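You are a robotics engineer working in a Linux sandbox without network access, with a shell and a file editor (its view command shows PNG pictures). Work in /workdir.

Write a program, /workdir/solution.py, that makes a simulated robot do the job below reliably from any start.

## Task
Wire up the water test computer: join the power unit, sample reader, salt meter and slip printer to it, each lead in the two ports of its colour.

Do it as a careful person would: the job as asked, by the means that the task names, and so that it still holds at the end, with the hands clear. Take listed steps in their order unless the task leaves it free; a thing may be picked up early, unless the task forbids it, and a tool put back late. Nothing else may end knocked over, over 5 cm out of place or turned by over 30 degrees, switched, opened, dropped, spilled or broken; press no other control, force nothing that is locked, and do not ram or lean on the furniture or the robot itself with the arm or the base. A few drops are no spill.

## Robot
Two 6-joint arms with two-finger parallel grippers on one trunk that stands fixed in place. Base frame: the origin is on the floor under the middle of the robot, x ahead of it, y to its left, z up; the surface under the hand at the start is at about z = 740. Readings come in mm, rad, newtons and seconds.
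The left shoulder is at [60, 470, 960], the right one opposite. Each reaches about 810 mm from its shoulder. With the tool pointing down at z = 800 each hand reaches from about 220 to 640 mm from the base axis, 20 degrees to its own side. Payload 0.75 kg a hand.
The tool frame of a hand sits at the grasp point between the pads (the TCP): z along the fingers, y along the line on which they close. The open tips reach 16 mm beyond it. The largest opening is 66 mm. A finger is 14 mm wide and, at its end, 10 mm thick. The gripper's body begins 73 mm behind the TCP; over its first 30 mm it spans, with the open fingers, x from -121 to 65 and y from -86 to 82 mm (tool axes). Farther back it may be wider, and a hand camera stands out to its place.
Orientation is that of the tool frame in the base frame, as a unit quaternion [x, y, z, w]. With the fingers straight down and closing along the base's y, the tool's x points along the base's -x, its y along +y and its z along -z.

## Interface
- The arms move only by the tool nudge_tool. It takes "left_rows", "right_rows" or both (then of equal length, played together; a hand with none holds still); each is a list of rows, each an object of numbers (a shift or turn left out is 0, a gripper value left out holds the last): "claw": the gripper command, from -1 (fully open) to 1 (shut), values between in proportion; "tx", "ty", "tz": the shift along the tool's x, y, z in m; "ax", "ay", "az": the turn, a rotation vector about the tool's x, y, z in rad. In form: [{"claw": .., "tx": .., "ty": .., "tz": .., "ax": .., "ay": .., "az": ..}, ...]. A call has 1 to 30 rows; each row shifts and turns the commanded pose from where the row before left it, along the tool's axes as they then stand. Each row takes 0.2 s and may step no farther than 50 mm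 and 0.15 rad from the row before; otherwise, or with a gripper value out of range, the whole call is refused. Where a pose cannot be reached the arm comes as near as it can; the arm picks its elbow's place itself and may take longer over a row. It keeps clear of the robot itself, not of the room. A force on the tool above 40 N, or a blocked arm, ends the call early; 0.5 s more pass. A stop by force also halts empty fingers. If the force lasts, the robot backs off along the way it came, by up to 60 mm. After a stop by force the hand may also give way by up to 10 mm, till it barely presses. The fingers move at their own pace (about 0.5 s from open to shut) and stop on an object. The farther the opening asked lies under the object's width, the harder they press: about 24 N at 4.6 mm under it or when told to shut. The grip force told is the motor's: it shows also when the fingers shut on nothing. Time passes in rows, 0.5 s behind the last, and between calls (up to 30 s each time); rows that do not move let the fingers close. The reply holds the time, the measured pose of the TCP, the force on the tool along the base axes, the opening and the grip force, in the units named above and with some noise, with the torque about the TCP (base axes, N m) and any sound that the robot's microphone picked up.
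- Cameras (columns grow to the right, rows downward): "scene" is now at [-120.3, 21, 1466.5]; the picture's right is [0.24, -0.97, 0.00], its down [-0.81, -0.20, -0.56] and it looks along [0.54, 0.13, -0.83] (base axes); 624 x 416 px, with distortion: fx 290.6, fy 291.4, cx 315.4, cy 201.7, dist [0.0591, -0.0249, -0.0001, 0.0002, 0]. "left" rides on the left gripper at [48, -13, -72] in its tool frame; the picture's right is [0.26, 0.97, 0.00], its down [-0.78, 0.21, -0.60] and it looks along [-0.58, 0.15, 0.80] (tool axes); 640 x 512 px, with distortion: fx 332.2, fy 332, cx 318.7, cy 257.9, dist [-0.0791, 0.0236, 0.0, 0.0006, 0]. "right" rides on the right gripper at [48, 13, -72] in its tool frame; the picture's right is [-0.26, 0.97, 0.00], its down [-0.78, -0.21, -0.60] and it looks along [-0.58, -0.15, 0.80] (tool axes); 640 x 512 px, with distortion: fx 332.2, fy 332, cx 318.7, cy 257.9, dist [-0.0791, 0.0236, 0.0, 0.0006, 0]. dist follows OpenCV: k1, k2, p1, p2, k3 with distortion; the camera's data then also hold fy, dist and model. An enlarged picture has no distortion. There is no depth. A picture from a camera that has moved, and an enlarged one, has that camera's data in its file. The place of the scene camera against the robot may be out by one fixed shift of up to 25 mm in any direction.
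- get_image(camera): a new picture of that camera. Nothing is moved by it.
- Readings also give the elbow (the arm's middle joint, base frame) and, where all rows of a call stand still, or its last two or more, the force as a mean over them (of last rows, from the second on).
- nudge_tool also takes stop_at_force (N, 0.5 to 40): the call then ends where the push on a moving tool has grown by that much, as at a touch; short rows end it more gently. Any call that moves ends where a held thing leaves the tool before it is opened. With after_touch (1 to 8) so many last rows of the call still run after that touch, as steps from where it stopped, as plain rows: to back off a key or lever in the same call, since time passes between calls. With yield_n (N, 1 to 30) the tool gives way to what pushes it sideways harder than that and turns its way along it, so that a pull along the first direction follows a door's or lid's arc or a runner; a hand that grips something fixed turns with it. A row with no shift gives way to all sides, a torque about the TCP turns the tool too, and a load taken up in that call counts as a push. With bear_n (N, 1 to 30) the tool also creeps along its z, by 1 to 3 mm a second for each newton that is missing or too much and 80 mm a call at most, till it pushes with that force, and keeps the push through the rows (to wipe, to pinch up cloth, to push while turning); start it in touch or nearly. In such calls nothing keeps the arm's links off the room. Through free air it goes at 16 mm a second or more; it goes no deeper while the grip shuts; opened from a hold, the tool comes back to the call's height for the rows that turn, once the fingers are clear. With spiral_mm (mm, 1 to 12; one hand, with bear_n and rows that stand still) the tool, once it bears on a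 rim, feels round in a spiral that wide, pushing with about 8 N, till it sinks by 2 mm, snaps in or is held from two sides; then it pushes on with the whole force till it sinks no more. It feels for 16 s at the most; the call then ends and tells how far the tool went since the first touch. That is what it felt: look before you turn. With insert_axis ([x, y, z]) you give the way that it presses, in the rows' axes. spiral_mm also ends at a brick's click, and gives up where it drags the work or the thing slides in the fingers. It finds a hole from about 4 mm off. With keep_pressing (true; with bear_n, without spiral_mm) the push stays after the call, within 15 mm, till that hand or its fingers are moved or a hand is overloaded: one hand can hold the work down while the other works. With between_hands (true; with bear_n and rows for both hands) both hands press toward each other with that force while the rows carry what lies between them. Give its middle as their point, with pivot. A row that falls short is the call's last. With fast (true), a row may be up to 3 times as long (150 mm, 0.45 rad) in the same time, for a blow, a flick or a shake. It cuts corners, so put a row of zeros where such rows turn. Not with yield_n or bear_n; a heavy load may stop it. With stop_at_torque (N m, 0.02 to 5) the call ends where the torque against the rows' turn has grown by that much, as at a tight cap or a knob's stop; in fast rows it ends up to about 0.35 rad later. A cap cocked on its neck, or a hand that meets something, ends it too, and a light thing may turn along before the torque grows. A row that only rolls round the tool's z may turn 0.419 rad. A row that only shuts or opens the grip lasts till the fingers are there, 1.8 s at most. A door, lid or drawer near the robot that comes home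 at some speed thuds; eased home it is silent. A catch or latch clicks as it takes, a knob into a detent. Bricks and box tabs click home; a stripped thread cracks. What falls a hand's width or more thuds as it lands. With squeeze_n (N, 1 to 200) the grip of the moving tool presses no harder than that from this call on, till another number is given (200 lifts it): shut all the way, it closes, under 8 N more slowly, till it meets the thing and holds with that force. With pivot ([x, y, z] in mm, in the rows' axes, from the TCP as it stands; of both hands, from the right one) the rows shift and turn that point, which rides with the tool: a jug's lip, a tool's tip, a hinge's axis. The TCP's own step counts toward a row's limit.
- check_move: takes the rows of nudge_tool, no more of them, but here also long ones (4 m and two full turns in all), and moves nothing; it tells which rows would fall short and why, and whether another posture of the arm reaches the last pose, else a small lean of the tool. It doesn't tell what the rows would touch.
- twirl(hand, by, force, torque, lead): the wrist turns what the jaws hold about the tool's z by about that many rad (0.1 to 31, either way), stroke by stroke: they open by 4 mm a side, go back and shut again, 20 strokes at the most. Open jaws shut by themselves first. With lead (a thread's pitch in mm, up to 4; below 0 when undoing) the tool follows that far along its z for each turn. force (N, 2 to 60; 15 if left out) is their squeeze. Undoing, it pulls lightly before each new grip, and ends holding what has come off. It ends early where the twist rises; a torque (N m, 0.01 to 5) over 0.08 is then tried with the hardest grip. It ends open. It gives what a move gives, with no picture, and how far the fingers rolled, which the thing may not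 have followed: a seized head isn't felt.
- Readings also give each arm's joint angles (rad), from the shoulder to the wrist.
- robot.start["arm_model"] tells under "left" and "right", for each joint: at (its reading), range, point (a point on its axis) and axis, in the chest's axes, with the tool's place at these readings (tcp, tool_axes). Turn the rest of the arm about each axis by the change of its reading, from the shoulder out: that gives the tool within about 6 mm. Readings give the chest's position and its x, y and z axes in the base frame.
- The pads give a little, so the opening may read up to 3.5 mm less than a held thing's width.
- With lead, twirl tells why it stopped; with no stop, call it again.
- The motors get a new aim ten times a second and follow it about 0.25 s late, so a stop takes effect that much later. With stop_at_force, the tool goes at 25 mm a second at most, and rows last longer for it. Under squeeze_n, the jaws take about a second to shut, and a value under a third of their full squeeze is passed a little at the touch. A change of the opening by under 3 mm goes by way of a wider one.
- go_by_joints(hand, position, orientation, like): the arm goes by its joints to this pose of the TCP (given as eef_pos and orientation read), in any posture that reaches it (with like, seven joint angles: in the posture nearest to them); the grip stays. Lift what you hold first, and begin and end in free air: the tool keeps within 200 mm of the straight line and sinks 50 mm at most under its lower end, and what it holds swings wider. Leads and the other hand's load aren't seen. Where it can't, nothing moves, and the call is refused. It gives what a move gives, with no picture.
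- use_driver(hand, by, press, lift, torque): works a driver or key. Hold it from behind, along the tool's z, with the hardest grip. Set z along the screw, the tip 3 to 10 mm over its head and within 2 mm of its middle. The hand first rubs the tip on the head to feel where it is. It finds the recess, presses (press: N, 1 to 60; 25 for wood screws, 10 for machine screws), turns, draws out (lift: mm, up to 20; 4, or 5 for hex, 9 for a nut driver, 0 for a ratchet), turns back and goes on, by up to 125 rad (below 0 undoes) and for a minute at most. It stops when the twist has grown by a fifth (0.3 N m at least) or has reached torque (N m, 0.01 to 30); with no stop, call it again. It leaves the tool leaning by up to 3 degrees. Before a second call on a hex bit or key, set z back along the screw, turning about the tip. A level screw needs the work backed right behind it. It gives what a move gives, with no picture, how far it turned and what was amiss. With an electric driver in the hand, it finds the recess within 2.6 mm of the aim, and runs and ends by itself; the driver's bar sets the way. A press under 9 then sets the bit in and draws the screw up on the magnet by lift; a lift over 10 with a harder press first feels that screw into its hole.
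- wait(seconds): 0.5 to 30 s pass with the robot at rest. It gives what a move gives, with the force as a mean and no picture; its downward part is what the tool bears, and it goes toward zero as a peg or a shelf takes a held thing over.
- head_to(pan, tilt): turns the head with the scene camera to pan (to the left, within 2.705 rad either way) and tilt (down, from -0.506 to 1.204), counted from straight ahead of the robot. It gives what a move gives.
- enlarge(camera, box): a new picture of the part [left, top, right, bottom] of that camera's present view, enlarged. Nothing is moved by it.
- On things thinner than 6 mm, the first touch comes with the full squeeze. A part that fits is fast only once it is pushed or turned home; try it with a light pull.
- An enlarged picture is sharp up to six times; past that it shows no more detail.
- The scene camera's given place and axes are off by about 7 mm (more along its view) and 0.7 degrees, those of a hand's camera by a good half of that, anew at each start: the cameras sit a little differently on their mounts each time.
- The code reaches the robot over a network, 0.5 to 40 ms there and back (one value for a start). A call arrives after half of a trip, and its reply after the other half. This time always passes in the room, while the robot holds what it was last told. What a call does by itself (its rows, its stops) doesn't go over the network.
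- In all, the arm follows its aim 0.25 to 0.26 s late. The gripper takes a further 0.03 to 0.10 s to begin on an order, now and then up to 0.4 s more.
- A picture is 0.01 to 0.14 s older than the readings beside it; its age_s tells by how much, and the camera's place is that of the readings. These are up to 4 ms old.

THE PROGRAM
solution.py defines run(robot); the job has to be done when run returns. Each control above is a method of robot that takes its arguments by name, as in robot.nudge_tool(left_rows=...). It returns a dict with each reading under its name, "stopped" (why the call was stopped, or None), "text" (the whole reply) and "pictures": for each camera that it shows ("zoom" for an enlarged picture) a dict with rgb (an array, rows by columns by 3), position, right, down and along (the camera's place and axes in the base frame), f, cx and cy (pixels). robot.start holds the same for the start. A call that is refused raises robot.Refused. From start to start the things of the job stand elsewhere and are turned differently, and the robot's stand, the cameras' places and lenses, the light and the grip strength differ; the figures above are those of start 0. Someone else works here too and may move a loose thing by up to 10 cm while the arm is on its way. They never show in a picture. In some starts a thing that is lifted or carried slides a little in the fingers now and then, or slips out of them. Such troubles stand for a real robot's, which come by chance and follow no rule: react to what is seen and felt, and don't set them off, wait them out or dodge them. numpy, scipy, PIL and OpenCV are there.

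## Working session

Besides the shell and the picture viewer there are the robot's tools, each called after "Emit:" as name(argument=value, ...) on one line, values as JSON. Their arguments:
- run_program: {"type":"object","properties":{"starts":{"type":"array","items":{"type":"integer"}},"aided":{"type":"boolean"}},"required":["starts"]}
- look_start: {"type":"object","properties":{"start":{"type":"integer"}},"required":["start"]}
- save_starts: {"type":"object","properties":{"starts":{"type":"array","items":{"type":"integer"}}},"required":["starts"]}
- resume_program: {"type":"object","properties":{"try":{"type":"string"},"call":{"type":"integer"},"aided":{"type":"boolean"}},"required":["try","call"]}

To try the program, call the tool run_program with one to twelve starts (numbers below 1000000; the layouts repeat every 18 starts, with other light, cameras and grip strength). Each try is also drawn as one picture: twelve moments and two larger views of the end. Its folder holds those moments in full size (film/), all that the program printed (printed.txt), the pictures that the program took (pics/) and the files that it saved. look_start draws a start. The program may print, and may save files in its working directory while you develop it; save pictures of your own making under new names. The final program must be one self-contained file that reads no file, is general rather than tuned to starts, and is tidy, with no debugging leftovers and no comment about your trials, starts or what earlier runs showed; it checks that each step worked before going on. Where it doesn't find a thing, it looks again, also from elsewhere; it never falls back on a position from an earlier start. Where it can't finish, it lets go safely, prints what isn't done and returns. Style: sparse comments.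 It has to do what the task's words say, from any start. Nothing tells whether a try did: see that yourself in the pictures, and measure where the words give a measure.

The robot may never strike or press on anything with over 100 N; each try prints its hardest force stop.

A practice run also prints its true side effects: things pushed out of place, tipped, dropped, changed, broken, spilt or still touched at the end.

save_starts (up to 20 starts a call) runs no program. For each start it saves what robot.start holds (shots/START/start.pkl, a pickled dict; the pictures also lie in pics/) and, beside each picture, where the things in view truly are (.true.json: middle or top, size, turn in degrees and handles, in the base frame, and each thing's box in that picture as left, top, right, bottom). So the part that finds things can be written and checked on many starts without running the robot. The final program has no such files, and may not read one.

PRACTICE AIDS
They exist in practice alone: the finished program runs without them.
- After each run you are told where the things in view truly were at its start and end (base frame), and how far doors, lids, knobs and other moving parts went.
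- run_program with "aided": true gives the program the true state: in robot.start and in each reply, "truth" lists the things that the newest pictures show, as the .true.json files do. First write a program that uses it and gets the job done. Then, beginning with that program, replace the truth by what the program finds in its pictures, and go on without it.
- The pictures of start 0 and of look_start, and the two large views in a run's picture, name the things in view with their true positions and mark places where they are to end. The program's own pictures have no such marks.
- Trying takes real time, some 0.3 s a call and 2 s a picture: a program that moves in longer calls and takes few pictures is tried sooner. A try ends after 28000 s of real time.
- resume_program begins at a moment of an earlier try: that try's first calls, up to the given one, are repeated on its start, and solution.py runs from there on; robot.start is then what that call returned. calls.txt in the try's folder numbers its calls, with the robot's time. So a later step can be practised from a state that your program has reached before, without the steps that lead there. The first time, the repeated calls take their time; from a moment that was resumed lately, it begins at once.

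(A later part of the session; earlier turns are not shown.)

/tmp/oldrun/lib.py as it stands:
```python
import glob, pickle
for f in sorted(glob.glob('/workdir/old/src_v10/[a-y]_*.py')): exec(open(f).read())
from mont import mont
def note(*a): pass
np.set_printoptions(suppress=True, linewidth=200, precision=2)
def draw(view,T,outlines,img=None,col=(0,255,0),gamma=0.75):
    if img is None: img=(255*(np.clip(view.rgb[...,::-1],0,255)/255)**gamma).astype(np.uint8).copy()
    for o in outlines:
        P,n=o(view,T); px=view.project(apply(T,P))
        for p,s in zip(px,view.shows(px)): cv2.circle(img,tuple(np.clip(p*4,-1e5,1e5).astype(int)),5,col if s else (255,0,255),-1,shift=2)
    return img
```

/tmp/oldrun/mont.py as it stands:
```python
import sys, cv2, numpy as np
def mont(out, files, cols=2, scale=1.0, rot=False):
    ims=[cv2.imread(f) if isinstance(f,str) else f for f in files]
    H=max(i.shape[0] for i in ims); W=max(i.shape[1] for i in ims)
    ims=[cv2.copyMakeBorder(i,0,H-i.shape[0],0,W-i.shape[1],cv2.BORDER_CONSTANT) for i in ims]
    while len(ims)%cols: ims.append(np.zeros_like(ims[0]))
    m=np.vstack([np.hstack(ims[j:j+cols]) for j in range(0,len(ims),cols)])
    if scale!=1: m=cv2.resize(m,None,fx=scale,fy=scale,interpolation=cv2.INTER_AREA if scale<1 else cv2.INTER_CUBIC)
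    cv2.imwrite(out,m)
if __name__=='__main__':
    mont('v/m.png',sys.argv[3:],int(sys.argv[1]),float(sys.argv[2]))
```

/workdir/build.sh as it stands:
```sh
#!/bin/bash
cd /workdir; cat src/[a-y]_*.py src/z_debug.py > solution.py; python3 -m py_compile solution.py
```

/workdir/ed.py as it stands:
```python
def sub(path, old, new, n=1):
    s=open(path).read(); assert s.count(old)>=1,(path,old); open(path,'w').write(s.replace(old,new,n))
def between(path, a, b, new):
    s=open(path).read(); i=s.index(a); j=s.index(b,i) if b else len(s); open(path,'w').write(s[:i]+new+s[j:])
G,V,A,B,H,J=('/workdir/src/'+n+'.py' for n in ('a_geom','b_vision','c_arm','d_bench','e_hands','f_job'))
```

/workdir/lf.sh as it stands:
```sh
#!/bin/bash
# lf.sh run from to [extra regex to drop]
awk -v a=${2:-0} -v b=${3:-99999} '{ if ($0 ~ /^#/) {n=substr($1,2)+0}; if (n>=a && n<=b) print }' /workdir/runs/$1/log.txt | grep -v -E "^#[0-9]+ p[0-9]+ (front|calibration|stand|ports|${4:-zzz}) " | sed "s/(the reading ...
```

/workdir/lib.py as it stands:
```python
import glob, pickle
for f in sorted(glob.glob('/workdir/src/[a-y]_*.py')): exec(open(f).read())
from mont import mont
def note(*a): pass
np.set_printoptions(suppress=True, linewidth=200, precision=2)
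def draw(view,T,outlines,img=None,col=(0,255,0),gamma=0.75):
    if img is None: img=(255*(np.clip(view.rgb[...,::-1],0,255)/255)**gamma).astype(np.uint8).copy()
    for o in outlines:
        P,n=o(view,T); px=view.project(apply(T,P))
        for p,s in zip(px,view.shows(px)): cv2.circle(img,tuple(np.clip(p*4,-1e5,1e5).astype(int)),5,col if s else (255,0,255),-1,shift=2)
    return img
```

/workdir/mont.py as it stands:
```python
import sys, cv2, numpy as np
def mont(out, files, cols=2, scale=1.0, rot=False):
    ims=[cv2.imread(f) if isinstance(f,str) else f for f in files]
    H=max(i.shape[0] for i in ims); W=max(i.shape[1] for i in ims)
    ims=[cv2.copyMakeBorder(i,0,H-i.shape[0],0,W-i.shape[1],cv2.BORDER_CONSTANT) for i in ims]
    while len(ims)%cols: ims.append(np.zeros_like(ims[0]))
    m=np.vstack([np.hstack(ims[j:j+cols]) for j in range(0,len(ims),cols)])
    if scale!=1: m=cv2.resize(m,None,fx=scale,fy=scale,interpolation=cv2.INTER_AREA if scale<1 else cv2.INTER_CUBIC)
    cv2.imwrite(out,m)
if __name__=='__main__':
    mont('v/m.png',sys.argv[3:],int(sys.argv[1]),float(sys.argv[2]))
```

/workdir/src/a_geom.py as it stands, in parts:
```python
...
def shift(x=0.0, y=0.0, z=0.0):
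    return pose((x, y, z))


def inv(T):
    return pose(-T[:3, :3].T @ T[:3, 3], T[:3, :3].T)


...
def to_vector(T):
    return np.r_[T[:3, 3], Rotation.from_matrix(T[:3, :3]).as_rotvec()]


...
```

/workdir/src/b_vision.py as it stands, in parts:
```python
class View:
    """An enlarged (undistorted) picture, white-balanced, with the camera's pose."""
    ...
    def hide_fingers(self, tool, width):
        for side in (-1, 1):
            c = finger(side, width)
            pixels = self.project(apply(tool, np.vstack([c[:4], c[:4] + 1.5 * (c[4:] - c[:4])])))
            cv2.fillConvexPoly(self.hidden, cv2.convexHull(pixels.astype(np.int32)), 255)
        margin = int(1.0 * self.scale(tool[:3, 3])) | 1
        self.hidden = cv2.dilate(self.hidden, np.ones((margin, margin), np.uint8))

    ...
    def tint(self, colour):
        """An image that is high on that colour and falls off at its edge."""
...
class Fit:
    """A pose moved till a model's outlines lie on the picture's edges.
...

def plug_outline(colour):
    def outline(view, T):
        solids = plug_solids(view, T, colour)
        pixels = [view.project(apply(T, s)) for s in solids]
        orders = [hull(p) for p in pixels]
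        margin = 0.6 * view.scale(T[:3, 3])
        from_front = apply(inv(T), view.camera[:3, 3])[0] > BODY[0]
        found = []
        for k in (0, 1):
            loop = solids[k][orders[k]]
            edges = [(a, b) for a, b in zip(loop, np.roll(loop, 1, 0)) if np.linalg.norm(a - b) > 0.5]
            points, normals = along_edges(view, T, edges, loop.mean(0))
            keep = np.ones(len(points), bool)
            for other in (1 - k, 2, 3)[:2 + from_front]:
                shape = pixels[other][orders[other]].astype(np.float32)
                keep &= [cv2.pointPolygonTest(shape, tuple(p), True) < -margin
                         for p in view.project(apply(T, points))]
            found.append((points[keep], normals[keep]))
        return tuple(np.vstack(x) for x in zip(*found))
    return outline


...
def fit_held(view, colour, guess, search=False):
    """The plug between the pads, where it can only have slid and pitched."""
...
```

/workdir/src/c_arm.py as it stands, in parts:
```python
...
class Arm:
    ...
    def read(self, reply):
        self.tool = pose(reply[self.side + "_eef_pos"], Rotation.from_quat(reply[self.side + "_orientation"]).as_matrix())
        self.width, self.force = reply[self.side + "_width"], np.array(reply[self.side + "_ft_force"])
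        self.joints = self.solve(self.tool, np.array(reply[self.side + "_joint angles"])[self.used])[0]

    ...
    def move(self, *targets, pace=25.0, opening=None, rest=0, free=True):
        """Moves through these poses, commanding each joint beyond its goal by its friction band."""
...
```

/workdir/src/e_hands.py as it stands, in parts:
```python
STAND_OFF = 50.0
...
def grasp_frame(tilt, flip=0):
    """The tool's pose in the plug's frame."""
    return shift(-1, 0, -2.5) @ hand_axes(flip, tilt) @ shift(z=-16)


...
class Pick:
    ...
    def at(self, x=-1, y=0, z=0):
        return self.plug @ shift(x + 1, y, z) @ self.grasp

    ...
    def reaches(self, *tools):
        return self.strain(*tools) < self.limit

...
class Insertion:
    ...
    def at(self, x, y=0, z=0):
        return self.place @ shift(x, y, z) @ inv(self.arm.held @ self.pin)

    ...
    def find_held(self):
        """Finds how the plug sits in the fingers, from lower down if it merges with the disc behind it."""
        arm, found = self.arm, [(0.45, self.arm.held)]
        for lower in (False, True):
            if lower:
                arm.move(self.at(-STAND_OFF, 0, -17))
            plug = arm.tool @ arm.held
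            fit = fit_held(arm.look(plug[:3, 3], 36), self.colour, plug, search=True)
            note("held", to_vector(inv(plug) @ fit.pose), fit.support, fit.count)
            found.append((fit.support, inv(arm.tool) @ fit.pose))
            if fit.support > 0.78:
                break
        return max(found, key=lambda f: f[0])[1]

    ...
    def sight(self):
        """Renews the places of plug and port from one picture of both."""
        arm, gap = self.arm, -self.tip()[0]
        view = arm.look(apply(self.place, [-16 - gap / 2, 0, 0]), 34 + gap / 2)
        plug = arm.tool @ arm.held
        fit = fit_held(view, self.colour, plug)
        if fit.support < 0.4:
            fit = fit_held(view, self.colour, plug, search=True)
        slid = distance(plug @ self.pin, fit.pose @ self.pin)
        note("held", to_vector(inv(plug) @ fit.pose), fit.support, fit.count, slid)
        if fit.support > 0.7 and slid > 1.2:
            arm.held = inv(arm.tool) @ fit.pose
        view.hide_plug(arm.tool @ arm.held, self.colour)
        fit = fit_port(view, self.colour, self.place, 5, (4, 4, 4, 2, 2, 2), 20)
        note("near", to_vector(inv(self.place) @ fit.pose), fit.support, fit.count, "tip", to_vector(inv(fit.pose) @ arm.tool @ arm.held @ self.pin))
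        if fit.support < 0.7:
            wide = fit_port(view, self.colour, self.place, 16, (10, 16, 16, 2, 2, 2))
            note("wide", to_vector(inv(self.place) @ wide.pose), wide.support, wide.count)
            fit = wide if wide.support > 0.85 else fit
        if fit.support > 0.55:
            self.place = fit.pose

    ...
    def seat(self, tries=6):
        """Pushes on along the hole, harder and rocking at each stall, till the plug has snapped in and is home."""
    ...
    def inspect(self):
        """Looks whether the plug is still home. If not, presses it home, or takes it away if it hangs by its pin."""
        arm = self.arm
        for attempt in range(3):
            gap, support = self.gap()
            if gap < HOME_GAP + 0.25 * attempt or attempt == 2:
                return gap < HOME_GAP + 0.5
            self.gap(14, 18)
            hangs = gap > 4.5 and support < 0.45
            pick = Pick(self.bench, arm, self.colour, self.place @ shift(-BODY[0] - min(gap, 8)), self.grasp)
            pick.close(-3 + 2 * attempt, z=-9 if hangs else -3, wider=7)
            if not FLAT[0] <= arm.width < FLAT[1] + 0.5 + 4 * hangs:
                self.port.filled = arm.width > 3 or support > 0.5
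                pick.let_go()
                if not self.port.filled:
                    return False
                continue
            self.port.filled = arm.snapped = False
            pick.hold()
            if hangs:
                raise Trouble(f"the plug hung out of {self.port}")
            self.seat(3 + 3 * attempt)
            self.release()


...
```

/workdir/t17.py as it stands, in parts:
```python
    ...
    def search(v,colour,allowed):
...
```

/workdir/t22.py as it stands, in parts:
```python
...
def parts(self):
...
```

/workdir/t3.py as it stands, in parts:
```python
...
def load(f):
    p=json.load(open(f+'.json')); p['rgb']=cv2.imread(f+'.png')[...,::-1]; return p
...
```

```bash
cd /workdir && sed -n '356,423p' src/b_vision.py; sed -n '1,104p' src/b_vision.py; grep -h -E " held \[" runs/0[23][0-9]_*/log.txt | awk '{gsub(/[\[\]]/,""); if ($8>8 || $8<-8) print}' | wc -l; for r in runs/02[6-9]_* runs/03*_*; do awk -v r=$(basename $r) '/ plan /{p=$5" "$9" "$10; for(i=1;i<=NF;i++) if($i=="tilt") t=$(i-1)" "$(i+1)} / held \[/{s=$0; gsub(/[\[\]]/,"",s); split(s,a," "); if (a[8]>8||a[8]<-8) print r,p,t,$0}' $r/log.txt; done | cut -c1-150
```

```text
def first_good(fits, enough):
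    """Of these fits, the first that is good enough, or else the best."""
    best = next(fits)
    while best.support < enough and (fit := next(fits, None)):
        best = fit if fit.support > best.support + 0.06 else best
    return best


def fit_plug(view, colour, guess, spread):
    """A lying plug. Its top face alone looks like a whole plug farther off, so other starts are tried too."""
    def fits():
        sight = unit(view.camera[:3, 3] - guess[:3, 3])
        for search, image in itertools.product((False, True), view.tints(colour)):
            parts = [(view, image, plug_outline(colour))]
            for start in (guess, pose(12 * sight) @ guess):
                start = slide(start, parts, grid((12, 1), (12, 1), (0, 1))) if search else start
                yield Fit(start, parts, spread, (4, 3, 2, 1.2, 0.8, 0.5, 0.5))
    return first_good(fits(), 0.9)


def fit_held(view, colour, guess, search=False):
    """The plug between the pads, where it can only have slid and pitched."""
    parts = [(view, view.tint(colour), plug_outline(colour))]
    spread, reaches = (3, 0.7, 3, 1, 4, 1), (3, 2, 1.2, 0.8, 0.5, 0.5)
    best = Fit(guess, parts, spread, reaches)
    if search and best.support < 0.75:
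        offsets = grid((12, 1), (0, 1), (9, 1)) @ guess[:3, :3].T
        fits = [Fit(slide(guess @ turn(y=pitch), parts, offsets), parts, spread, reaches[1:]) for pitch in range(-30, 31, 10)]
        best = max([best] + fits, key=lambda fit: fit.support * min(fit.count, 50) - 18 * abs(to_vector(inv(guess) @ fit.pose)[4]))
    return best


def lead_shadow(view, colour, plug):
    """For each point of AROUND a lying plug, whether this view leaves room for a lead there."""
    whole, pin = (silhouette(view, plug, colour, parts) for parts in (slice(None), slice(3, None)))
    masks = [view.likeness(c) * ~(whole if c == colour else pin & (c == "black")) for c in COLOURS]
    image = np.pad(np.max([*masks, view.hidden > 0], 0), 1, constant_values=1)
    return sample_at(image, view.project(apply(plug, AROUND)) + 1)


def port_parts(view, colour):
    pale = -view.rgb.min(2)
    hole = pale if colour in ("black", "blue", "red") else -view.grey
    return [(view, pale, oval_outline(DISC, DISC, 90)), (view, hole, hole_outline(colour))]


def disc_likeness(view, colour, white_share=15):
    if colour != "black":
        return view.likeness(colour)
    dull = np.ptp(view.rgb, axis=2) < 0.3 * (view.rgb.max(2) + 15)
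    return np.clip(2.2 - 3 * view.grey / np.percentile(view.grey, 100 - white_share), 0, 1) * dull


def fit_port(view, colour, guess, reach, spread, least=30):
    parts = port_parts(view, colour)
    sight = unit(guess[:3, 3] - view.camera[:3, 3])
    across = unit(np.cross(sight, [0, 0, 1]))
    offsets = grid((reach, 2.5), (reach, 1.0), (reach, 1.0)) @ [sight, across, np.cross(sight, across)]
    start = slide(guess, [(view, parts[0][1], oval_outline(DISC, DISC, 36))], offsets)
    rough = Fit(start, parts[:1], spread, (1.5, 1, 0.7), guess)
    fit = Fit(rough.pose, parts, spread, (0.8, 0.6, 0.5, 0.5), guess)
    within = view.project(apply(fit.pose, np.column_stack([np.zeros(48), ring(48) * 11])))
    within = within[view.shows(within)]
    if fit.count < least or len(within) < 8 or np.mean(sample_at(disc_likeness(view, colour, 0.5), within)) < 0.5:
        fit.support = 0.0
    return fit




class View:
    """An enlarged (undistorted) picture, white-balanced, with the camera's pose."""

    def __init__(self, picture, camera=None):
        self.f = picture["f"]
        self.centre = np.array([picture["cx"], picture["cy"]])
        self.given = pose(picture["position"], Rotation.from_matrix(
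            np.column_stack([picture["right"], picture["down"], picture["along"]])).as_matrix())
        self.camera = self.given if camera is None else camera
        rgb = cv2.GaussianBlur(picture["rgb"].astype(np.float32), (0, 0), 1.0)
        sample = rgb[::4, ::4].reshape(-1, 3) + 1
        sample = sample[sample.mean(1) > np.percentile(sample.mean(1), 30)]
        chroma = np.log(sample[:, ::2] / sample[:, 1:2])
        cast = np.median(chroma, 0)
        for width in (0.3, 0.15, 0.1):
            near = np.linalg.norm(chroma - cast, axis=1) < width
            cast = np.median(chroma[near], 0) if near.any() else cast
        self.rgb = rgb / np.exp([cast[0], 0, cast[1]]).astype(np.float32)
        self.grey = self.rgb.mean(2)
        bright = np.clip((rgb[..., :2].min(2) - 150) / 100, 0, 1) * ndimage.maximum_filter(rgb[..., :2].min(2) > 245, 5)
        self.glare = cv2.morphologyEx(bright, cv2.MORPH_TOPHAT, np.ones((25, 25)))
        self.size = np.array(self.grey.shape[::-1])
        self.hidden = np.zeros(self.grey.shape, np.uint8)

    def project(self, points):
        c = apply(inv(self.camera), points)
        return c[..., :2] / np.maximum(c[..., 2:], 1) * self.f + self.centre

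    def scale(self, points):
        """Pixels per mm at these points."""
        return self.f / np.maximum(apply(inv(self.camera), points)[..., 2], 1)

    def ray(self, pixels):
        flat = (np.asarray(pixels, float) - self.centre) / self.f
        return np.concatenate([flat, np.ones_like(flat[..., :1])], -1) @ self.camera[:3, :3].T

    def at_height(self, pixels, z):
        ray, eye = self.ray(pixels), self.camera[:3, 3]
        return eye + ray * (z - eye[2]) / np.minimum(ray[..., 2:], -1e-3)

    def shows(self, pixels):
        inside = np.all((pixels > 3) & (pixels < self.size - 4), -1)
        return inside & (sample_at(self.hidden, pixels) == 0)

    def hide_plate(self, margin):
        eye = self.camera[:3, 3]
        edge = max(PLATE_FRONT + (PLATE_FRONT - eye[0]) * (z - TABLE) / (eye[2] - z) for z in (PLATE_TOP, PLATE_UNDERSIDE))
        pixels = np.moveaxis(np.indices(self.grey.shape)[::-1], 0, -1)
        self.hidden[self.at_height(pixels, TABLE)[..., 0] < edge + margin] = 255

    def hide_fingers(self, tool, width):
        for side in (-1, 1):
            c = finger(side, width)
            pixels = self.project(apply(tool, np.vstack([c[:4], c[:4] + 1.5 * (c[4:] - c[:4])])))
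            cv2.fillConvexPoly(self.hidden, cv2.convexHull(pixels.astype(np.int32)), 255)
        margin = int(1.0 * self.scale(tool[:3, 3])) | 1
        self.hidden = cv2.dilate(self.hidden, np.ones((margin, margin), np.uint8))

    def hide_plug(self, T, colour):
        self.hidden[silhouette(self, T, colour)] = 255

    def bluish(self):
        """Black plastic is slightly blue, which shadows are not."""
        r, _, b = np.moveaxis(cv2.GaussianBlur(self.rgb, (0, 0), 1.0), -1, 0)
        return np.clip(np.log((b + 4) / (r + 4)), -0.05, 0.15)

    def tint(self, colour):
        """An image that is high on that colour and falls off at its edge."""
        r, g, b = np.moveaxis(self.rgb, -1, 0)
        if colour == "black":
            return 250 * self.bluish() - 45 * np.log(self.grey + 4)
        if colour == "yellow":
            # Glare washes yellow out to white.
            plain = np.minimum(r, g) - b
            return np.maximum(plain, self.glare * cv2.dilate(plain, np.ones((25, 25))))
        return r - np.maximum(g, b) if colour == "red" else b - np.maximum(r, g) / 2 - r / 2

    def tints(self, colour):
        """The tint as it is and, since glare may whiten a whole edge, with such streaks filled in."""
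        plain, kernel = self.tint(colour), np.ones((25, 25))
        streaks, full = cv2.morphologyEx(self.rgb.min(2), cv2.MORPH_TOPHAT, kernel), cv2.dilate(plain, kernel)
        if colour == "black":
            return plain, plain + np.clip(streaks / 30 - 0.2, 0, 1) * (full - plain)
        return plain, np.maximum(plain, np.clip(streaks / 50 - 0.3, 0, 1) * full)

    def likeness(self, colour):
        """From 0 to 1, how much each pixel looks like a lead of that colour."""
        if colour != "black":
            return np.clip((self.tint(colour) / (self.rgb.max(2) + 15) - 0.12) / 0.2, 0, 1)
        scale = np.clip(self.scale(self.at_height(self.size / 2, TABLE)), 0.9, 6.8)
        span = int(6 * scale) | 1
        closed = lambda small: ndimage.grey_erosion(ndimage.grey_closing(np.pad(small, span), span)[span:-span, span:-span], 3)
        shade = 1 - self.grey / (coarsely(closed, self.grey) + 1)
        bluish = self.bluish()
        bluish += np.minimum(coarsely(closed, -bluish), 0)
        # Blue things tinge the table round them.
        tinged = coarsely(lambda small: ndimage.gaussian_filter(small, scale), self.likeness("blue"))
        bluish = np.minimum(bluish, np.maximum(0.15 - 2 * tinged, 0.01))
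        dull = np.clip((0.35 - np.ptp(self.rgb, axis=2) / (self.rgb.max(2) + 15)) / 0.1, 0, 1)
        return np.clip((np.maximum(shade, 0.22) + 4 * bluish - 0.46) / 0.16, 0, 1) * dull


17
028_start28 yellow computer <420 right 32.00 #164 p29 held [1.1 0.0 -0.6 -1.0 -8.2 0.8] 0.95 58
028_start38 blue computer <394 left 38.00 #317 p62 held [3.4 0.1 -0.8 -0.1 -16.5 -0.3] 0.60 53
030_start117 yellow computer <360 right 44.00 #249 p48 held [6.1 -0.2 -3.6 0.0 13.0 0.2] 0.71 55
030_start141 yellow slip printer right 14.00 #533 p102 held [1.2 0.9 -4.8 0.3 8.5 -1.2] 0.76 60
030_start42 blue computer <442 left 44.00 #326 p68 held [12.6 -0.4 7.4 -0.0 8.7 0.0] 0.48 83 12.92
031_start111 black computer <469 left 38.00 #239 p47 held [7.8 1.2 -6.7 0.2 22.1 0.1] 0.71 75
031_start135 yellow computer <357 right 44.00 #245 p48 held [6.3 -0.1 -4.7 -0.0 14.5 0.4] 0.80 62
032_start133 blue sample reader left 26.00 #179 p27 held [-1.3 -0.3 -4.2 -0.3 -16.0 1.5] 0.95 67
033_start162 yellow computer <349 right 38.00 #186 p31 held [7.0 0.1 -7.0 0.6 20.1 -0.2] 0.90 51
033_start162 yellow computer <416 right 44.00 #219 p40 held [2.7 -0.0 -3.7 -0.1 13.7 -0.1] 0.86 51 10.53
033_start162 yellow computer <389 right 44.00 #299 p54 held [7.2 0.1 -4.9 -0.2 13.5 0.0] 0.92 52
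033_start162 red computer <394 left 26.00 #573 p111 held [1.5 0.3 0.2 -0.0 9.2 0.3] 0.99 41
```

```bash
cd /workdir && cat > h1.py <<'E'
from lib import *
import sys
cases=[('033_start162',31,'yellow',38,-3),('033_start162',40,'yellow',44,-0.7),('033_start162',54,'yellow',44,-3),('031_start135',48,'yellow',44,1),('030_start117',48,'yellow',44,-3),('031_start111',47,'black',38,-3)]
ims=[]
for run,p,c,tilt,x in cases:
    d=pickle.load(open(f'runs/{run}/dbg/{p:03d}.pkl','rb')); v=View(d['pic'],d['camera']); v.hide_fingers(d['tool'],d['width'])
    guess=d['tool']@inv(grasp_frame(tilt))@shift(-(x+1))
    a=fit_held(v,c,guess); b=fit_held(v,c,guess,True)
    print(run,p,to_vector(inv(guess)@a.pose)*[1,1,1,57,57,57],round(a.support,2),a.count,'|',to_vector(inv(guess)@b.pose)*[1,1,1,57,57,57],round(b.support,2),b.count)
    im=draw(v,a.pose,[plug_outline(c)]); im=draw(v,b.pose,[plug_outline(c)],im,(0,0,255)); ims.append(im)
mont('v/m.png',ims,3,0.7)
E
python3 h1.py
```

```text
033_start162 31 [ 1.76  0.27 -1.33 -0.07  0.81  0.31] 0.57 50 | [ 6.05  0.07 -7.78  0.45 20.28 -0.13] 0.89 51
033_start162 40 [-1.11 -0.14  2.59  0.04 -2.61 -0.24] 0.37 44 | [10.76 -0.26 -4.65 -0.11  9.64  0.02] 0.71 48
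033_start162 54 [-0.38  0.17  0.15  0.03 -4.83  0.15] 0.49 50 | [ 3.24  0.23 -4.65 -0.27 13.46  0.03] 0.88 51
031_start135 48 [0.83 0.01 0.86 0.03 1.24 0.1 ] 0.6 45 | [ 6.75 -0.09 -4.22  0.19 14.29  0.41] 0.81 63
030_start117 48 [ 0.78 -0.07  0.27  0.01 -2.91  0.38] 0.68 45 | [ 4.42 -0.19 -4.3  -0.18 12.88  0.22] 0.82 56
031_start111 47 [-0.75  0.32  0.57  0.11  0.11 -0.28] 0.56 47 | [-0.74  0.32  0.56  0.11  0.13 -0.28] 0.56 47
```

View /workdir/v/m.png

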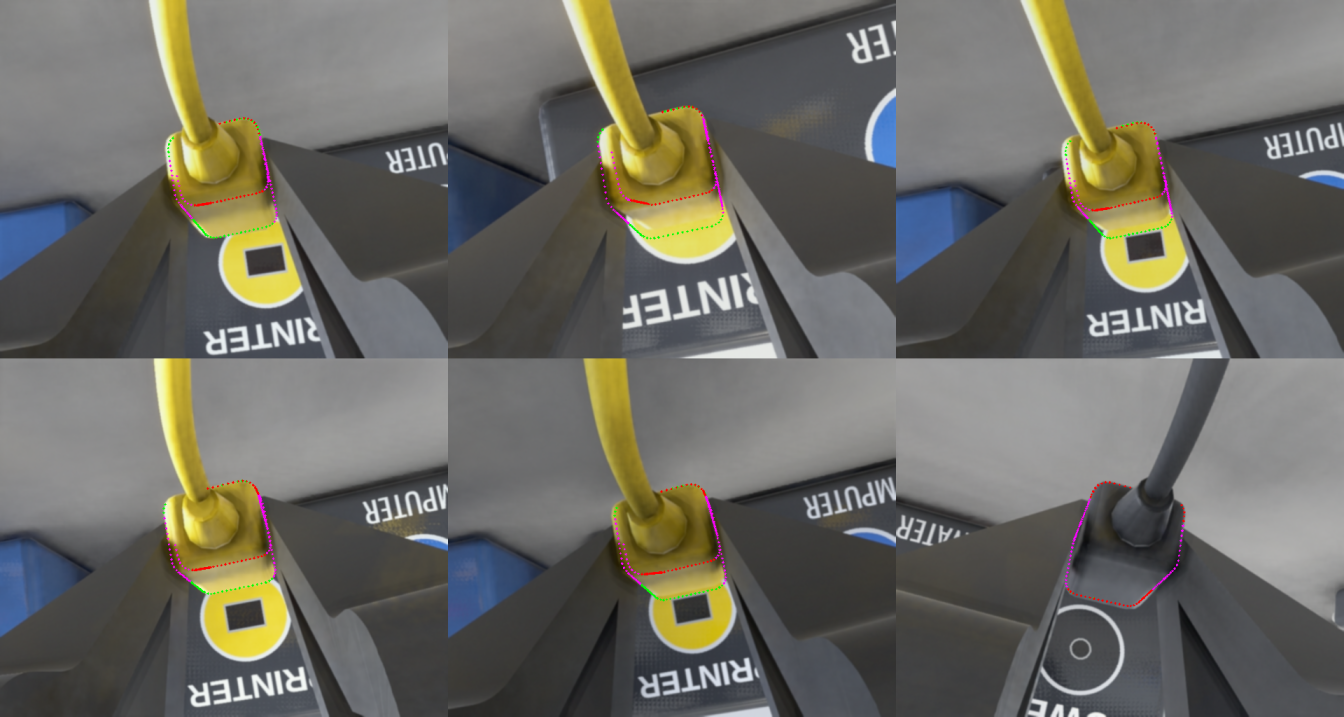

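```bash
cd /workdir && python3 - <<'E'
from ed import *
sub(V,"def plug_outline(colour):","def plug_outline(colour, foremost=np.inf):")
sub(V,"            keep = np.ones(len(points), bool)\n            for other","            keep = points[:, 0] < foremost\n            for other")
E
cat > h2.py <<'E'
from lib import *
import re
for run in sorted(glob.glob('runs/02[6-9]_*')+glob.glob('runs/03*_*')):
    try: L=open(run+'/log.txt').read().split('\n')
    except Exception: continue
    for i,l in enumerate(L):
        m=re.search(r'plan the (\w+) port.*> (left|right) tilt ([-\d.]+)',l)
        if m: c,tilt=m[1],float(m[3]); first=True
        m=re.search(r' grip ([-\d.]+) ',l)
        if m: x=float(m[1])
        m=re.search(r'p(\d+) held \[(.*?)\] ([\d.]+)',l)
        if m and first:
            first=False; off=np.array(m[2].split(),float)
            if abs(off[4])<5 and np.abs(off[:3]).max()<4 and float(m[3])>0.75: continue
            d=pickle.load(open(f'{run}/dbg/{int(m[1]):03d}.pkl','rb')); v=View(d['pic'],d['camera']); v.hide_fingers(d['tool'],d['width'])
            guess=d['tool']@inv(grasp_frame(tilt))@shift(-(x+1))
            a=fit_held(v,c,guess); 
            if a.support>0.75: continue
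            r=Fit(guess,[(v,v.tint(c),plug_outline(c,-8))],(2,0.7,2,1,3,1),(2,1.2,0.8,0.5,0.5))
            f=lambda T:np.round(to_vector(inv(guess)@T)*[1,1,1,57,57,57],1)[[0,2,4]]
            print(run[5:],m[1],c,tilt,'log',off[[0,2,4]],m[3],'plain',f(a.pose),round(a.support,2),'rear',f(r.pose),round(r.support,2),r.count)
E
python3 h2.py
```

```text
026_start96 36 yellow 20.0 log [-4.   4.4 -2. ] 0.71 plain [-2.3  2.4 -3.9] 0.68 rear [ 0.1 -0.7 -0.1] 0.74 28
027_start110 7 red 20.0 log [-9.8  6.2  1.1] 0.81 plain [-2.2 -1.4  2.1] 0.52 rear [-1.3  0.5  0.6] 0.38 30
028_start29 56 black 20.0 log [ 0.   0.5 -0. ] 0.61 plain [-1.5  1.4 -4.5] 0.65 rear [-0.9 -0.  -0.3] 0.96 29
028_start38 62 blue 38.0 log [  3.4  -0.8 -16.5] 0.60 plain [ 0.   1.5 -3.7] 0.39 rear [0.5 0.6 0.2] 0.69 14
028_start38 79 blue 38.0 log [1.5 0.2 1.2] 0.66 plain [ 0.6 -0.4  1.8] 0.65 rear [ 0.4  0.1 -0. ] 0.99 16
028_start38 89 red 20.0 log [ 5.2 -0.7  3.9] 0.88 plain [3.4 1.9 0.7] 0.66 rear [ 0.5 -0.2 -0.2] 0.08 28
029_start30 55 black 26.0 log [-0.3  2.2 -1.5] 0.73 plain [-1.8  2.9 -5.5] 0.59 rear [-0.5  0.9  1. ] 0.98 23
030_start117 48 yellow 44.0 log [ 6.1 -3.6 13. ] 0.71 plain [ 2.5  0.3 -2.8] 0.68 rear [0.5 0.7 0.2] 0.98 12
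030_start141 28 black 32.0 log [ 7.1 -3.1 -7.4] 0.69 plain [ 1.8  2.8 -0.4] 0.59 rear [0.1 0.2 0. ] 0.0 18
030_start141 102 yellow 14.0 log [ 1.2 -4.8  8.5] 0.76 plain [ 0.8 -4.9  5.8] 0.66 rear [ 0.3 -0.8 -0.2] 0.62 27
031_start111 47 black 38.0 log [ 7.8 -6.7 22.1] 0.71 plain [-0.7  0.6  0.1] 0.56 rear [-0.6  0.4  0.3] 0.99 17
031_start111 53 black 38.0 log [-0.7  1.3  1.6] 0.59 plain [-1.7  1.1  1.7] 0.59 rear [-1.3  1.1  0.7] 0.98 15
031_start135 48 yellow 44.0 log [ 6.3 -4.7 14.5] 0.80 plain [0.8 0.9 1.2] 0.6 rear [0.7 1.1 0.3] 0.88 15
031_start135 69 yellow 44.0 log [1.6 5.4 0.1] 0.81 plain [ 0.  -0.1 -0.5] 0.19 rear [ 0.  -0.2 -0.1] 0.41 17
031_start159 58 yellow 20.0 log [1.3 0.2 0.7] 0.69 plain [1.5 0.1 0.8] 0.69 rear [0.8 0.9 0.3] 0.59 24
032_start133 27 blue 26.0 log [ -1.3  -4.2 -16. ] 0.95 plain [-2.7 -0.8 -0.9] 0.64 rear [-1.8 -1.6 -0.3] 0.43 24
033_start162 31 yellow 38.0 log [ 7.  -7.  20.1] 0.90 plain [ 1.8 -1.3  0.8] 0.57 rear [-0.1 -0.2 -0.1] 0.66 17
033_start162 54 yellow 44.0 log [ 7.2 -4.9 13.5] 0.92 plain [ 3.   0.4 -4.1] 0.49 rear [0.2 0.7 0.2] 0.69 14
033_start162 74 yellow 20.0 log [ 7.2 -4.2 -0.1] 0.63 plain [ 4.1 -4.3  1.5] 0.61 rear [-1.4 -0.7  0.8] 0.53 28
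033_start162 111 red 26.0 log [1.5 0.2 9.2] 0.99 plain [0.1 0.1 0.3] 0.48 rear [-0. -0.  0.] 0.0 22
033_start169 63 black 14.0 log [ 0.1  0.4 -0.6] 0.70 plain [ 0.   0.8 -0.9] 0.71 rear [ 0.2  0.5 -0. ] 0.96 25
```

```bash
cd /workdir && python3 - <<'E'
from ed import *
sub(V,'''    if search and best.support < 0.75:
        offsets''','''    # The front may merge with the disc behind it; where the rear fits, nothing has slid far.
    rear = [(view, parts[0][1], plug_outline(colour, -8))]
    if search and best.support < 0.75 and Fit(guess, rear, (2, 0.7, 2, 1, 3, 1), reaches[1:]).support < 0.63:
        offsets''')
sub(H,'''                arm.move(self.at(-STAND_OFF, 0, -17))
''','''                arm.move(self.at(-STAND_OFF - 15, 0, -17))
''')
sub(H,"self.colour, plug, search=True)\n            note(\"held\", to_vector(inv(plug) @ fit.pose), fit.support, fit.count)","self.colour, plug, search=lower)\n            note(\"held\", to_vector(inv(plug) @ fit.pose), fit.support, fit.count)")
sub(H,'''        fit = fit_held(view, self.colour, plug)
        if fit.support < 0.4:
''','''        fit = fit_held(view, self.colour, plug)
        if fit.support < 0.4:
''')
E
python3 h1.py; W=150 ./lf.sh 033_start169 219 264 | grep -E "plan|held|seat|enter|grip"; W=150 ./lf.sh 033_start169 570 699 | grep -E "inspect|seat|grip"; W=150 ./lf.sh 033_start163 400 699 | grep -E "inspect|seat|grip"
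```

```text
033_start162 31 [ 1.76  0.27 -1.33 -0.07  0.81  0.31] 0.57 50 | [ 1.76  0.27 -1.33 -0.07  0.81  0.31] 0.57 50
033_start162 40 [-1.11 -0.14  2.59  0.04 -2.61 -0.24] 0.37 44 | [-1.11 -0.14  2.59  0.04 -2.61 -0.24] 0.37 44
033_start162 54 [-0.38  0.17  0.15  0.03 -4.83  0.15] 0.49 50 | [-0.38  0.17  0.15  0.03 -4.83  0.15] 0.49 50
031_start135 48 [0.83 0.01 0.86 0.03 1.24 0.1 ] 0.6 45 | [0.83 0.01 0.86 0.03 1.24 0.1 ] 0.6 45
030_start117 48 [ 0.78 -0.07  0.27  0.01 -2.91  0.38] 0.68 45 | [ 0.78 -0.07  0.27  0.01 -2.91  0.38] 0.68 45
031_start111 47 [-0.75  0.32  0.57  0.11  0.11 -0.28] 0.56 47 | [-0.75  0.32  0.57  0.11  0.11 -0.28] 0.56 47
#219 p48 plan blue port of computer <377 95 747 y-9> left tilt 14.00 cost 29.58 spot <316 120 747 y-36> wish
#220 p48 plan black port of computer <302 16 747 y-9> left tilt 20.00 cost 0.08 spot None 
#227 p50 grip -3.00 0 17.00
#229 p51 held [-0.9 0.2 0.9 0.2 -4.1 0.2] 0.82 61
#232 p53 held [0.2 -0.0 -0.3 -0.1 0.1 -0.4] 0.82 58 0.44
#234 p54 held [-0.2 0.1 0.2 -0.0 0.7 0.0] 0.75 59 0.27
#236 p55 held [0.3 0.1 -0.4 -0.0 -0.4 -0.1] 0.78 62 0.44
#237 p55 enter [3.4 -0.2 -0.2] [-10.5 12.8 1.1]
#238 p55 enter [5.4 0.6 -1.7] [-15.5 16.9 4.3]
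#239 p55 enter [7.2 0.7 -1.7] [-18.3 17.4 5.7]
#240 p56 held [0.3 0.1 -0.4 -0.1 0.4 -0.2] 0.68 61 0.62
#241 p56 seat [8.1 0.5 -1.9] [-8.9 -0.7 3.8] False
#242 p56 seat [8.4 0.4 -1.8] [-17.5 10.3 0.4] False
#243 p56 seat [8.9 0.4 -1.9] [-15.7 4.8 -0.8] False
#244 p56 seat [10.2 0.6 -2.1] [-18.1 7.0 -0.9] True
#245 p56 seat [11.6 0.7 -1.8] [-12.6 3.4 0.0] True
#246 p56 seat [11.8 0.6 -1.8] [-16.9 7.6 0.4] True
#264 p60 plan blue port of computer <377 95 747 y-9> left tilt 14.00 cost 29.27 spot <316 120 747 y-18> wish
#572 p138 seat [10.2 0.0 -0.2] [-12.1 4.3 3.1] False
#573 p138 seat [10.6 0.0 -0.1] [-17.4 15.8 1.4] False
#574 p138 seat [10.8 0.1 -0.4] [-18.1 13.7 2.0] False
#575 p138 seat [12.4 -0.0 -0.7] [-5.3 -9.0 -0.1] False
#576 p138 seat [13.1 0.2 -0.4] [-16.1 8.4 -0.5] False
#577 p138 seat [14.4 -0.1 -0.6] [-20.9 13.4 -0.4] True
#578 p138 seat [14.7 0.0 -0.5] [-16.4 10.1 1.0] True
#579 p138 seat [14.9 0.0 -0.5] [-17.6 10.8 1.5] True
#588 p139 inspect blue port of computer gap 0.30 0.99 51 0.75 [1.9 2.3 0.8 0.0 -0.4 2.0] [0.6 -0.1 0.0 0.0 -0.0] 50
#590 p140 inspect red port of computer gap 0.40 1.00 46 0.73 [1.7 4.1 0.3 0.0 -0.2 0.5] [0.1 -0.1 0.0 0.0 0.0] 50
#592 p141 inspect black port of computer gap 1.70 0.99 46 0.51 [2.3 2.8 1.6 0.0 -0.5 0.8] [-0.3 -0.0 0.0 -0.0 -0.0] 50
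#595 p142 inspect black port of computer gap 2.10 0.99 52 0.49 [-2.4 -2.2 -1.0 -0.0 -0.4 -0.2] [0.7 -0.0 -0.0 -0.0 0.0] 18
#598 p142 grip -3 0 16.60
#599 p142 seat [8.5 -0.9 -0.2] [-16.7 10.3 2.3] False
#600 p142 seat [8.4 -1.0 -0.2] [-17.6 11.4 0.2] False
#601 p142 seat [8.9 -0.7 -0.4] [-12.7 -0.4 1.7] False
#606 p143 inspect black port of computer gap 1.00 0.99 47 0.52 [1.2 2.2 1.1 0.0 -0.5 0.1] [-0.4 -0.0 0.0 -0.0 -0.0] 50
#608 p144 inspect blue port of sample reader gap 0.20 0.98 52 0.69 [1.3 3.1 1.8 0.0 -0.3 0.9] [0.0 -0.1 0.0 0.0 0.0] 50
#610 p145 inspect black port of power unit gap 0.10 1.00 47 0.49 [-0.8 3.6 1.3 0.0 -0.2 0.7] [-0.4 -0.0 0.0 -0.0 -0.0] 50
#614 p146 inspect yellow port of computer gap 0.90 0.97 41 0.67 [3.1 -0.5 1.4 -0.0 -0.3 -1.3] [0.1 -0.1 0.0 0.0 0.0] 50
#616 p147 inspect red port of salt meter gap 0.40 0.99 47 0.70 [3.1 -1.2 1.3 -0.0 -0.4 -1.2] [0.1 -0.1 0.0 0.0 0.0] 50
#618 p148 inspect yellow port of slip printer gap 0.30 0.97 40 0.62 [4.0 -2.0 0.7 -0.0 -0.4 -0.9] [0.0 -0.1 -0.0 0.0 0.0] 50
#411 p75 grip -3.00 0 16.90
#425 p81 seat [9.1 0.1 -0.1] [-20.5 13.2 2.2] False
#426 p81 seat [9.4 0.0 -0.2] [-19.8 13.0 2.8] False
#427 p81 seat [9.9 0.1 -0.5] [-20.6 8.7 2.9] False
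#428 p81 seat [11.8 0.1 -0.4] [-16.0 5.0 0.6] False
#429 p81 seat [13.8 -0.1 -0.5] [-21.0 9.2 1.1] True
#430 p81 seat [14.1 0.2 -0.5] [-25.2 14.0 3.5] True
#431 p81 seat [14.1 0.2 -0.6] [-24.8 13.3 3.1] True
#440 p82 inspect yellow port of computer gap 1.30 1.00 40 0.73 [0.6 1.8 1.2 0.0 -0.1 1.6] [-0.0 -0.1 -0.0 0.0 0.0] 50
#443 p83 inspect yellow port of computer gap 1.30 0.99 49 0.79 [-0.8 -1.1 0.0 0.0 -0.1 0.1] [0.1 -0.3 -0.0 0.0 0.0] 18
#446 p83 grip -3 0 17.10
#447 p83 seat [12.6 0.0 -0.1] [-12.6 5.9 2.7] False
#448 p83 seat [12.7 -0.2 -0.2] [-16.4 9.5 3.7] False
#449 p83 seat [12.7 -0.3 -0.2] [-18.7 10.2 3.9] False
#454 p84 inspect yellow port of computer gap 0.30 0.99 40 0.67 [0.6 0.9 -0.0 -0.0 -0.1 -0.2] [0.1 -0.1 0.0 -0.0 0.0] 50
#456 p85 inspect blue port of computer gap 1.00 0.98 41 0.77 [1.7 2.6 0.2 0.0 -0.7 1.4] [0.8 -0.1 0.0 0.0 -0.0] 50
#459 p86 inspect blue port of computer gap 0.80 0.96 52 0.75 [-0.9 -1.1 0.2 0.0 -0.7 -0.1] [0.8 -0.1 0.0 0.0 -0.0] 18
#462 p86 grip -3 0 17.10
#463 p86 seat [8.1 -1.0 -0.1] [-17.2 9.2 2.9] False
#464 p86 seat [8.1 -1.0 -0.1] [-19.2 9.8 0.6] False
#465 p86 seat [8.2 -1.0 -0.1] [-10.7 -2.0 2.6] False
#470 p87 inspect blue port of computer gap 0.70 0.97 41 0.75 [0.1 0.9 -0.2 0.0 -0.8 0.2] [0.2 -0.1 0.0 0.0 -0.0] 50
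#472 p88 inspect red port of computer gap 0.50 0.99 47 0.70 [-0.7 2.2 1.6 0.0 -0.5 0.1] [-0.0 -0.1 0.0 0.0 0.0] 50
#474 p89 inspect black port of computer gap 0.60 1.00 47 0.40 [-0.7 1.9 1.4 0.0 -0.2 0.2] [0.6 -0.0 0.0 0.0 0.0] 50
#476 p90 inspect blue port of sample reader gap 0.60 1.00 42 0.66 [-0.6 2.2 1.7 0.0 -0.2 0.7] [0.2 -0.1 0.0 -0.0 0.0] 50
#478 p91 inspect black port of power unit gap 0.30 1.00 47 0.45 [-1.1 1.9 0.9 0.0 -0.4 0.7] [0.5 -0.0 0.0 0.0 0.0] 50
#482 p92 inspect red port of salt meter gap 0.60 1.00 47 0.64 [3.0 -7.4 1.5 -0.0 -0.3 0.1] [0.2 -0.1 -0.0 0.0 0.0] 50
#484 p93 inspect yellow port of slip printer gap 0.40 0.98 40 0.68 [2.5 -6.0 0.9 -0.0 -0.6 -0.8] [-0.2 -0.1 -0.0 0.0 -0.0] 50
```

```bash
cd /workdir && python3 - <<'E'
from ed import *
sub(H,"self.seat(3 + 3 * attempt)","self.seat(4 + 2 * attempt)")
E
./build.sh
```

```text
(no output)
```

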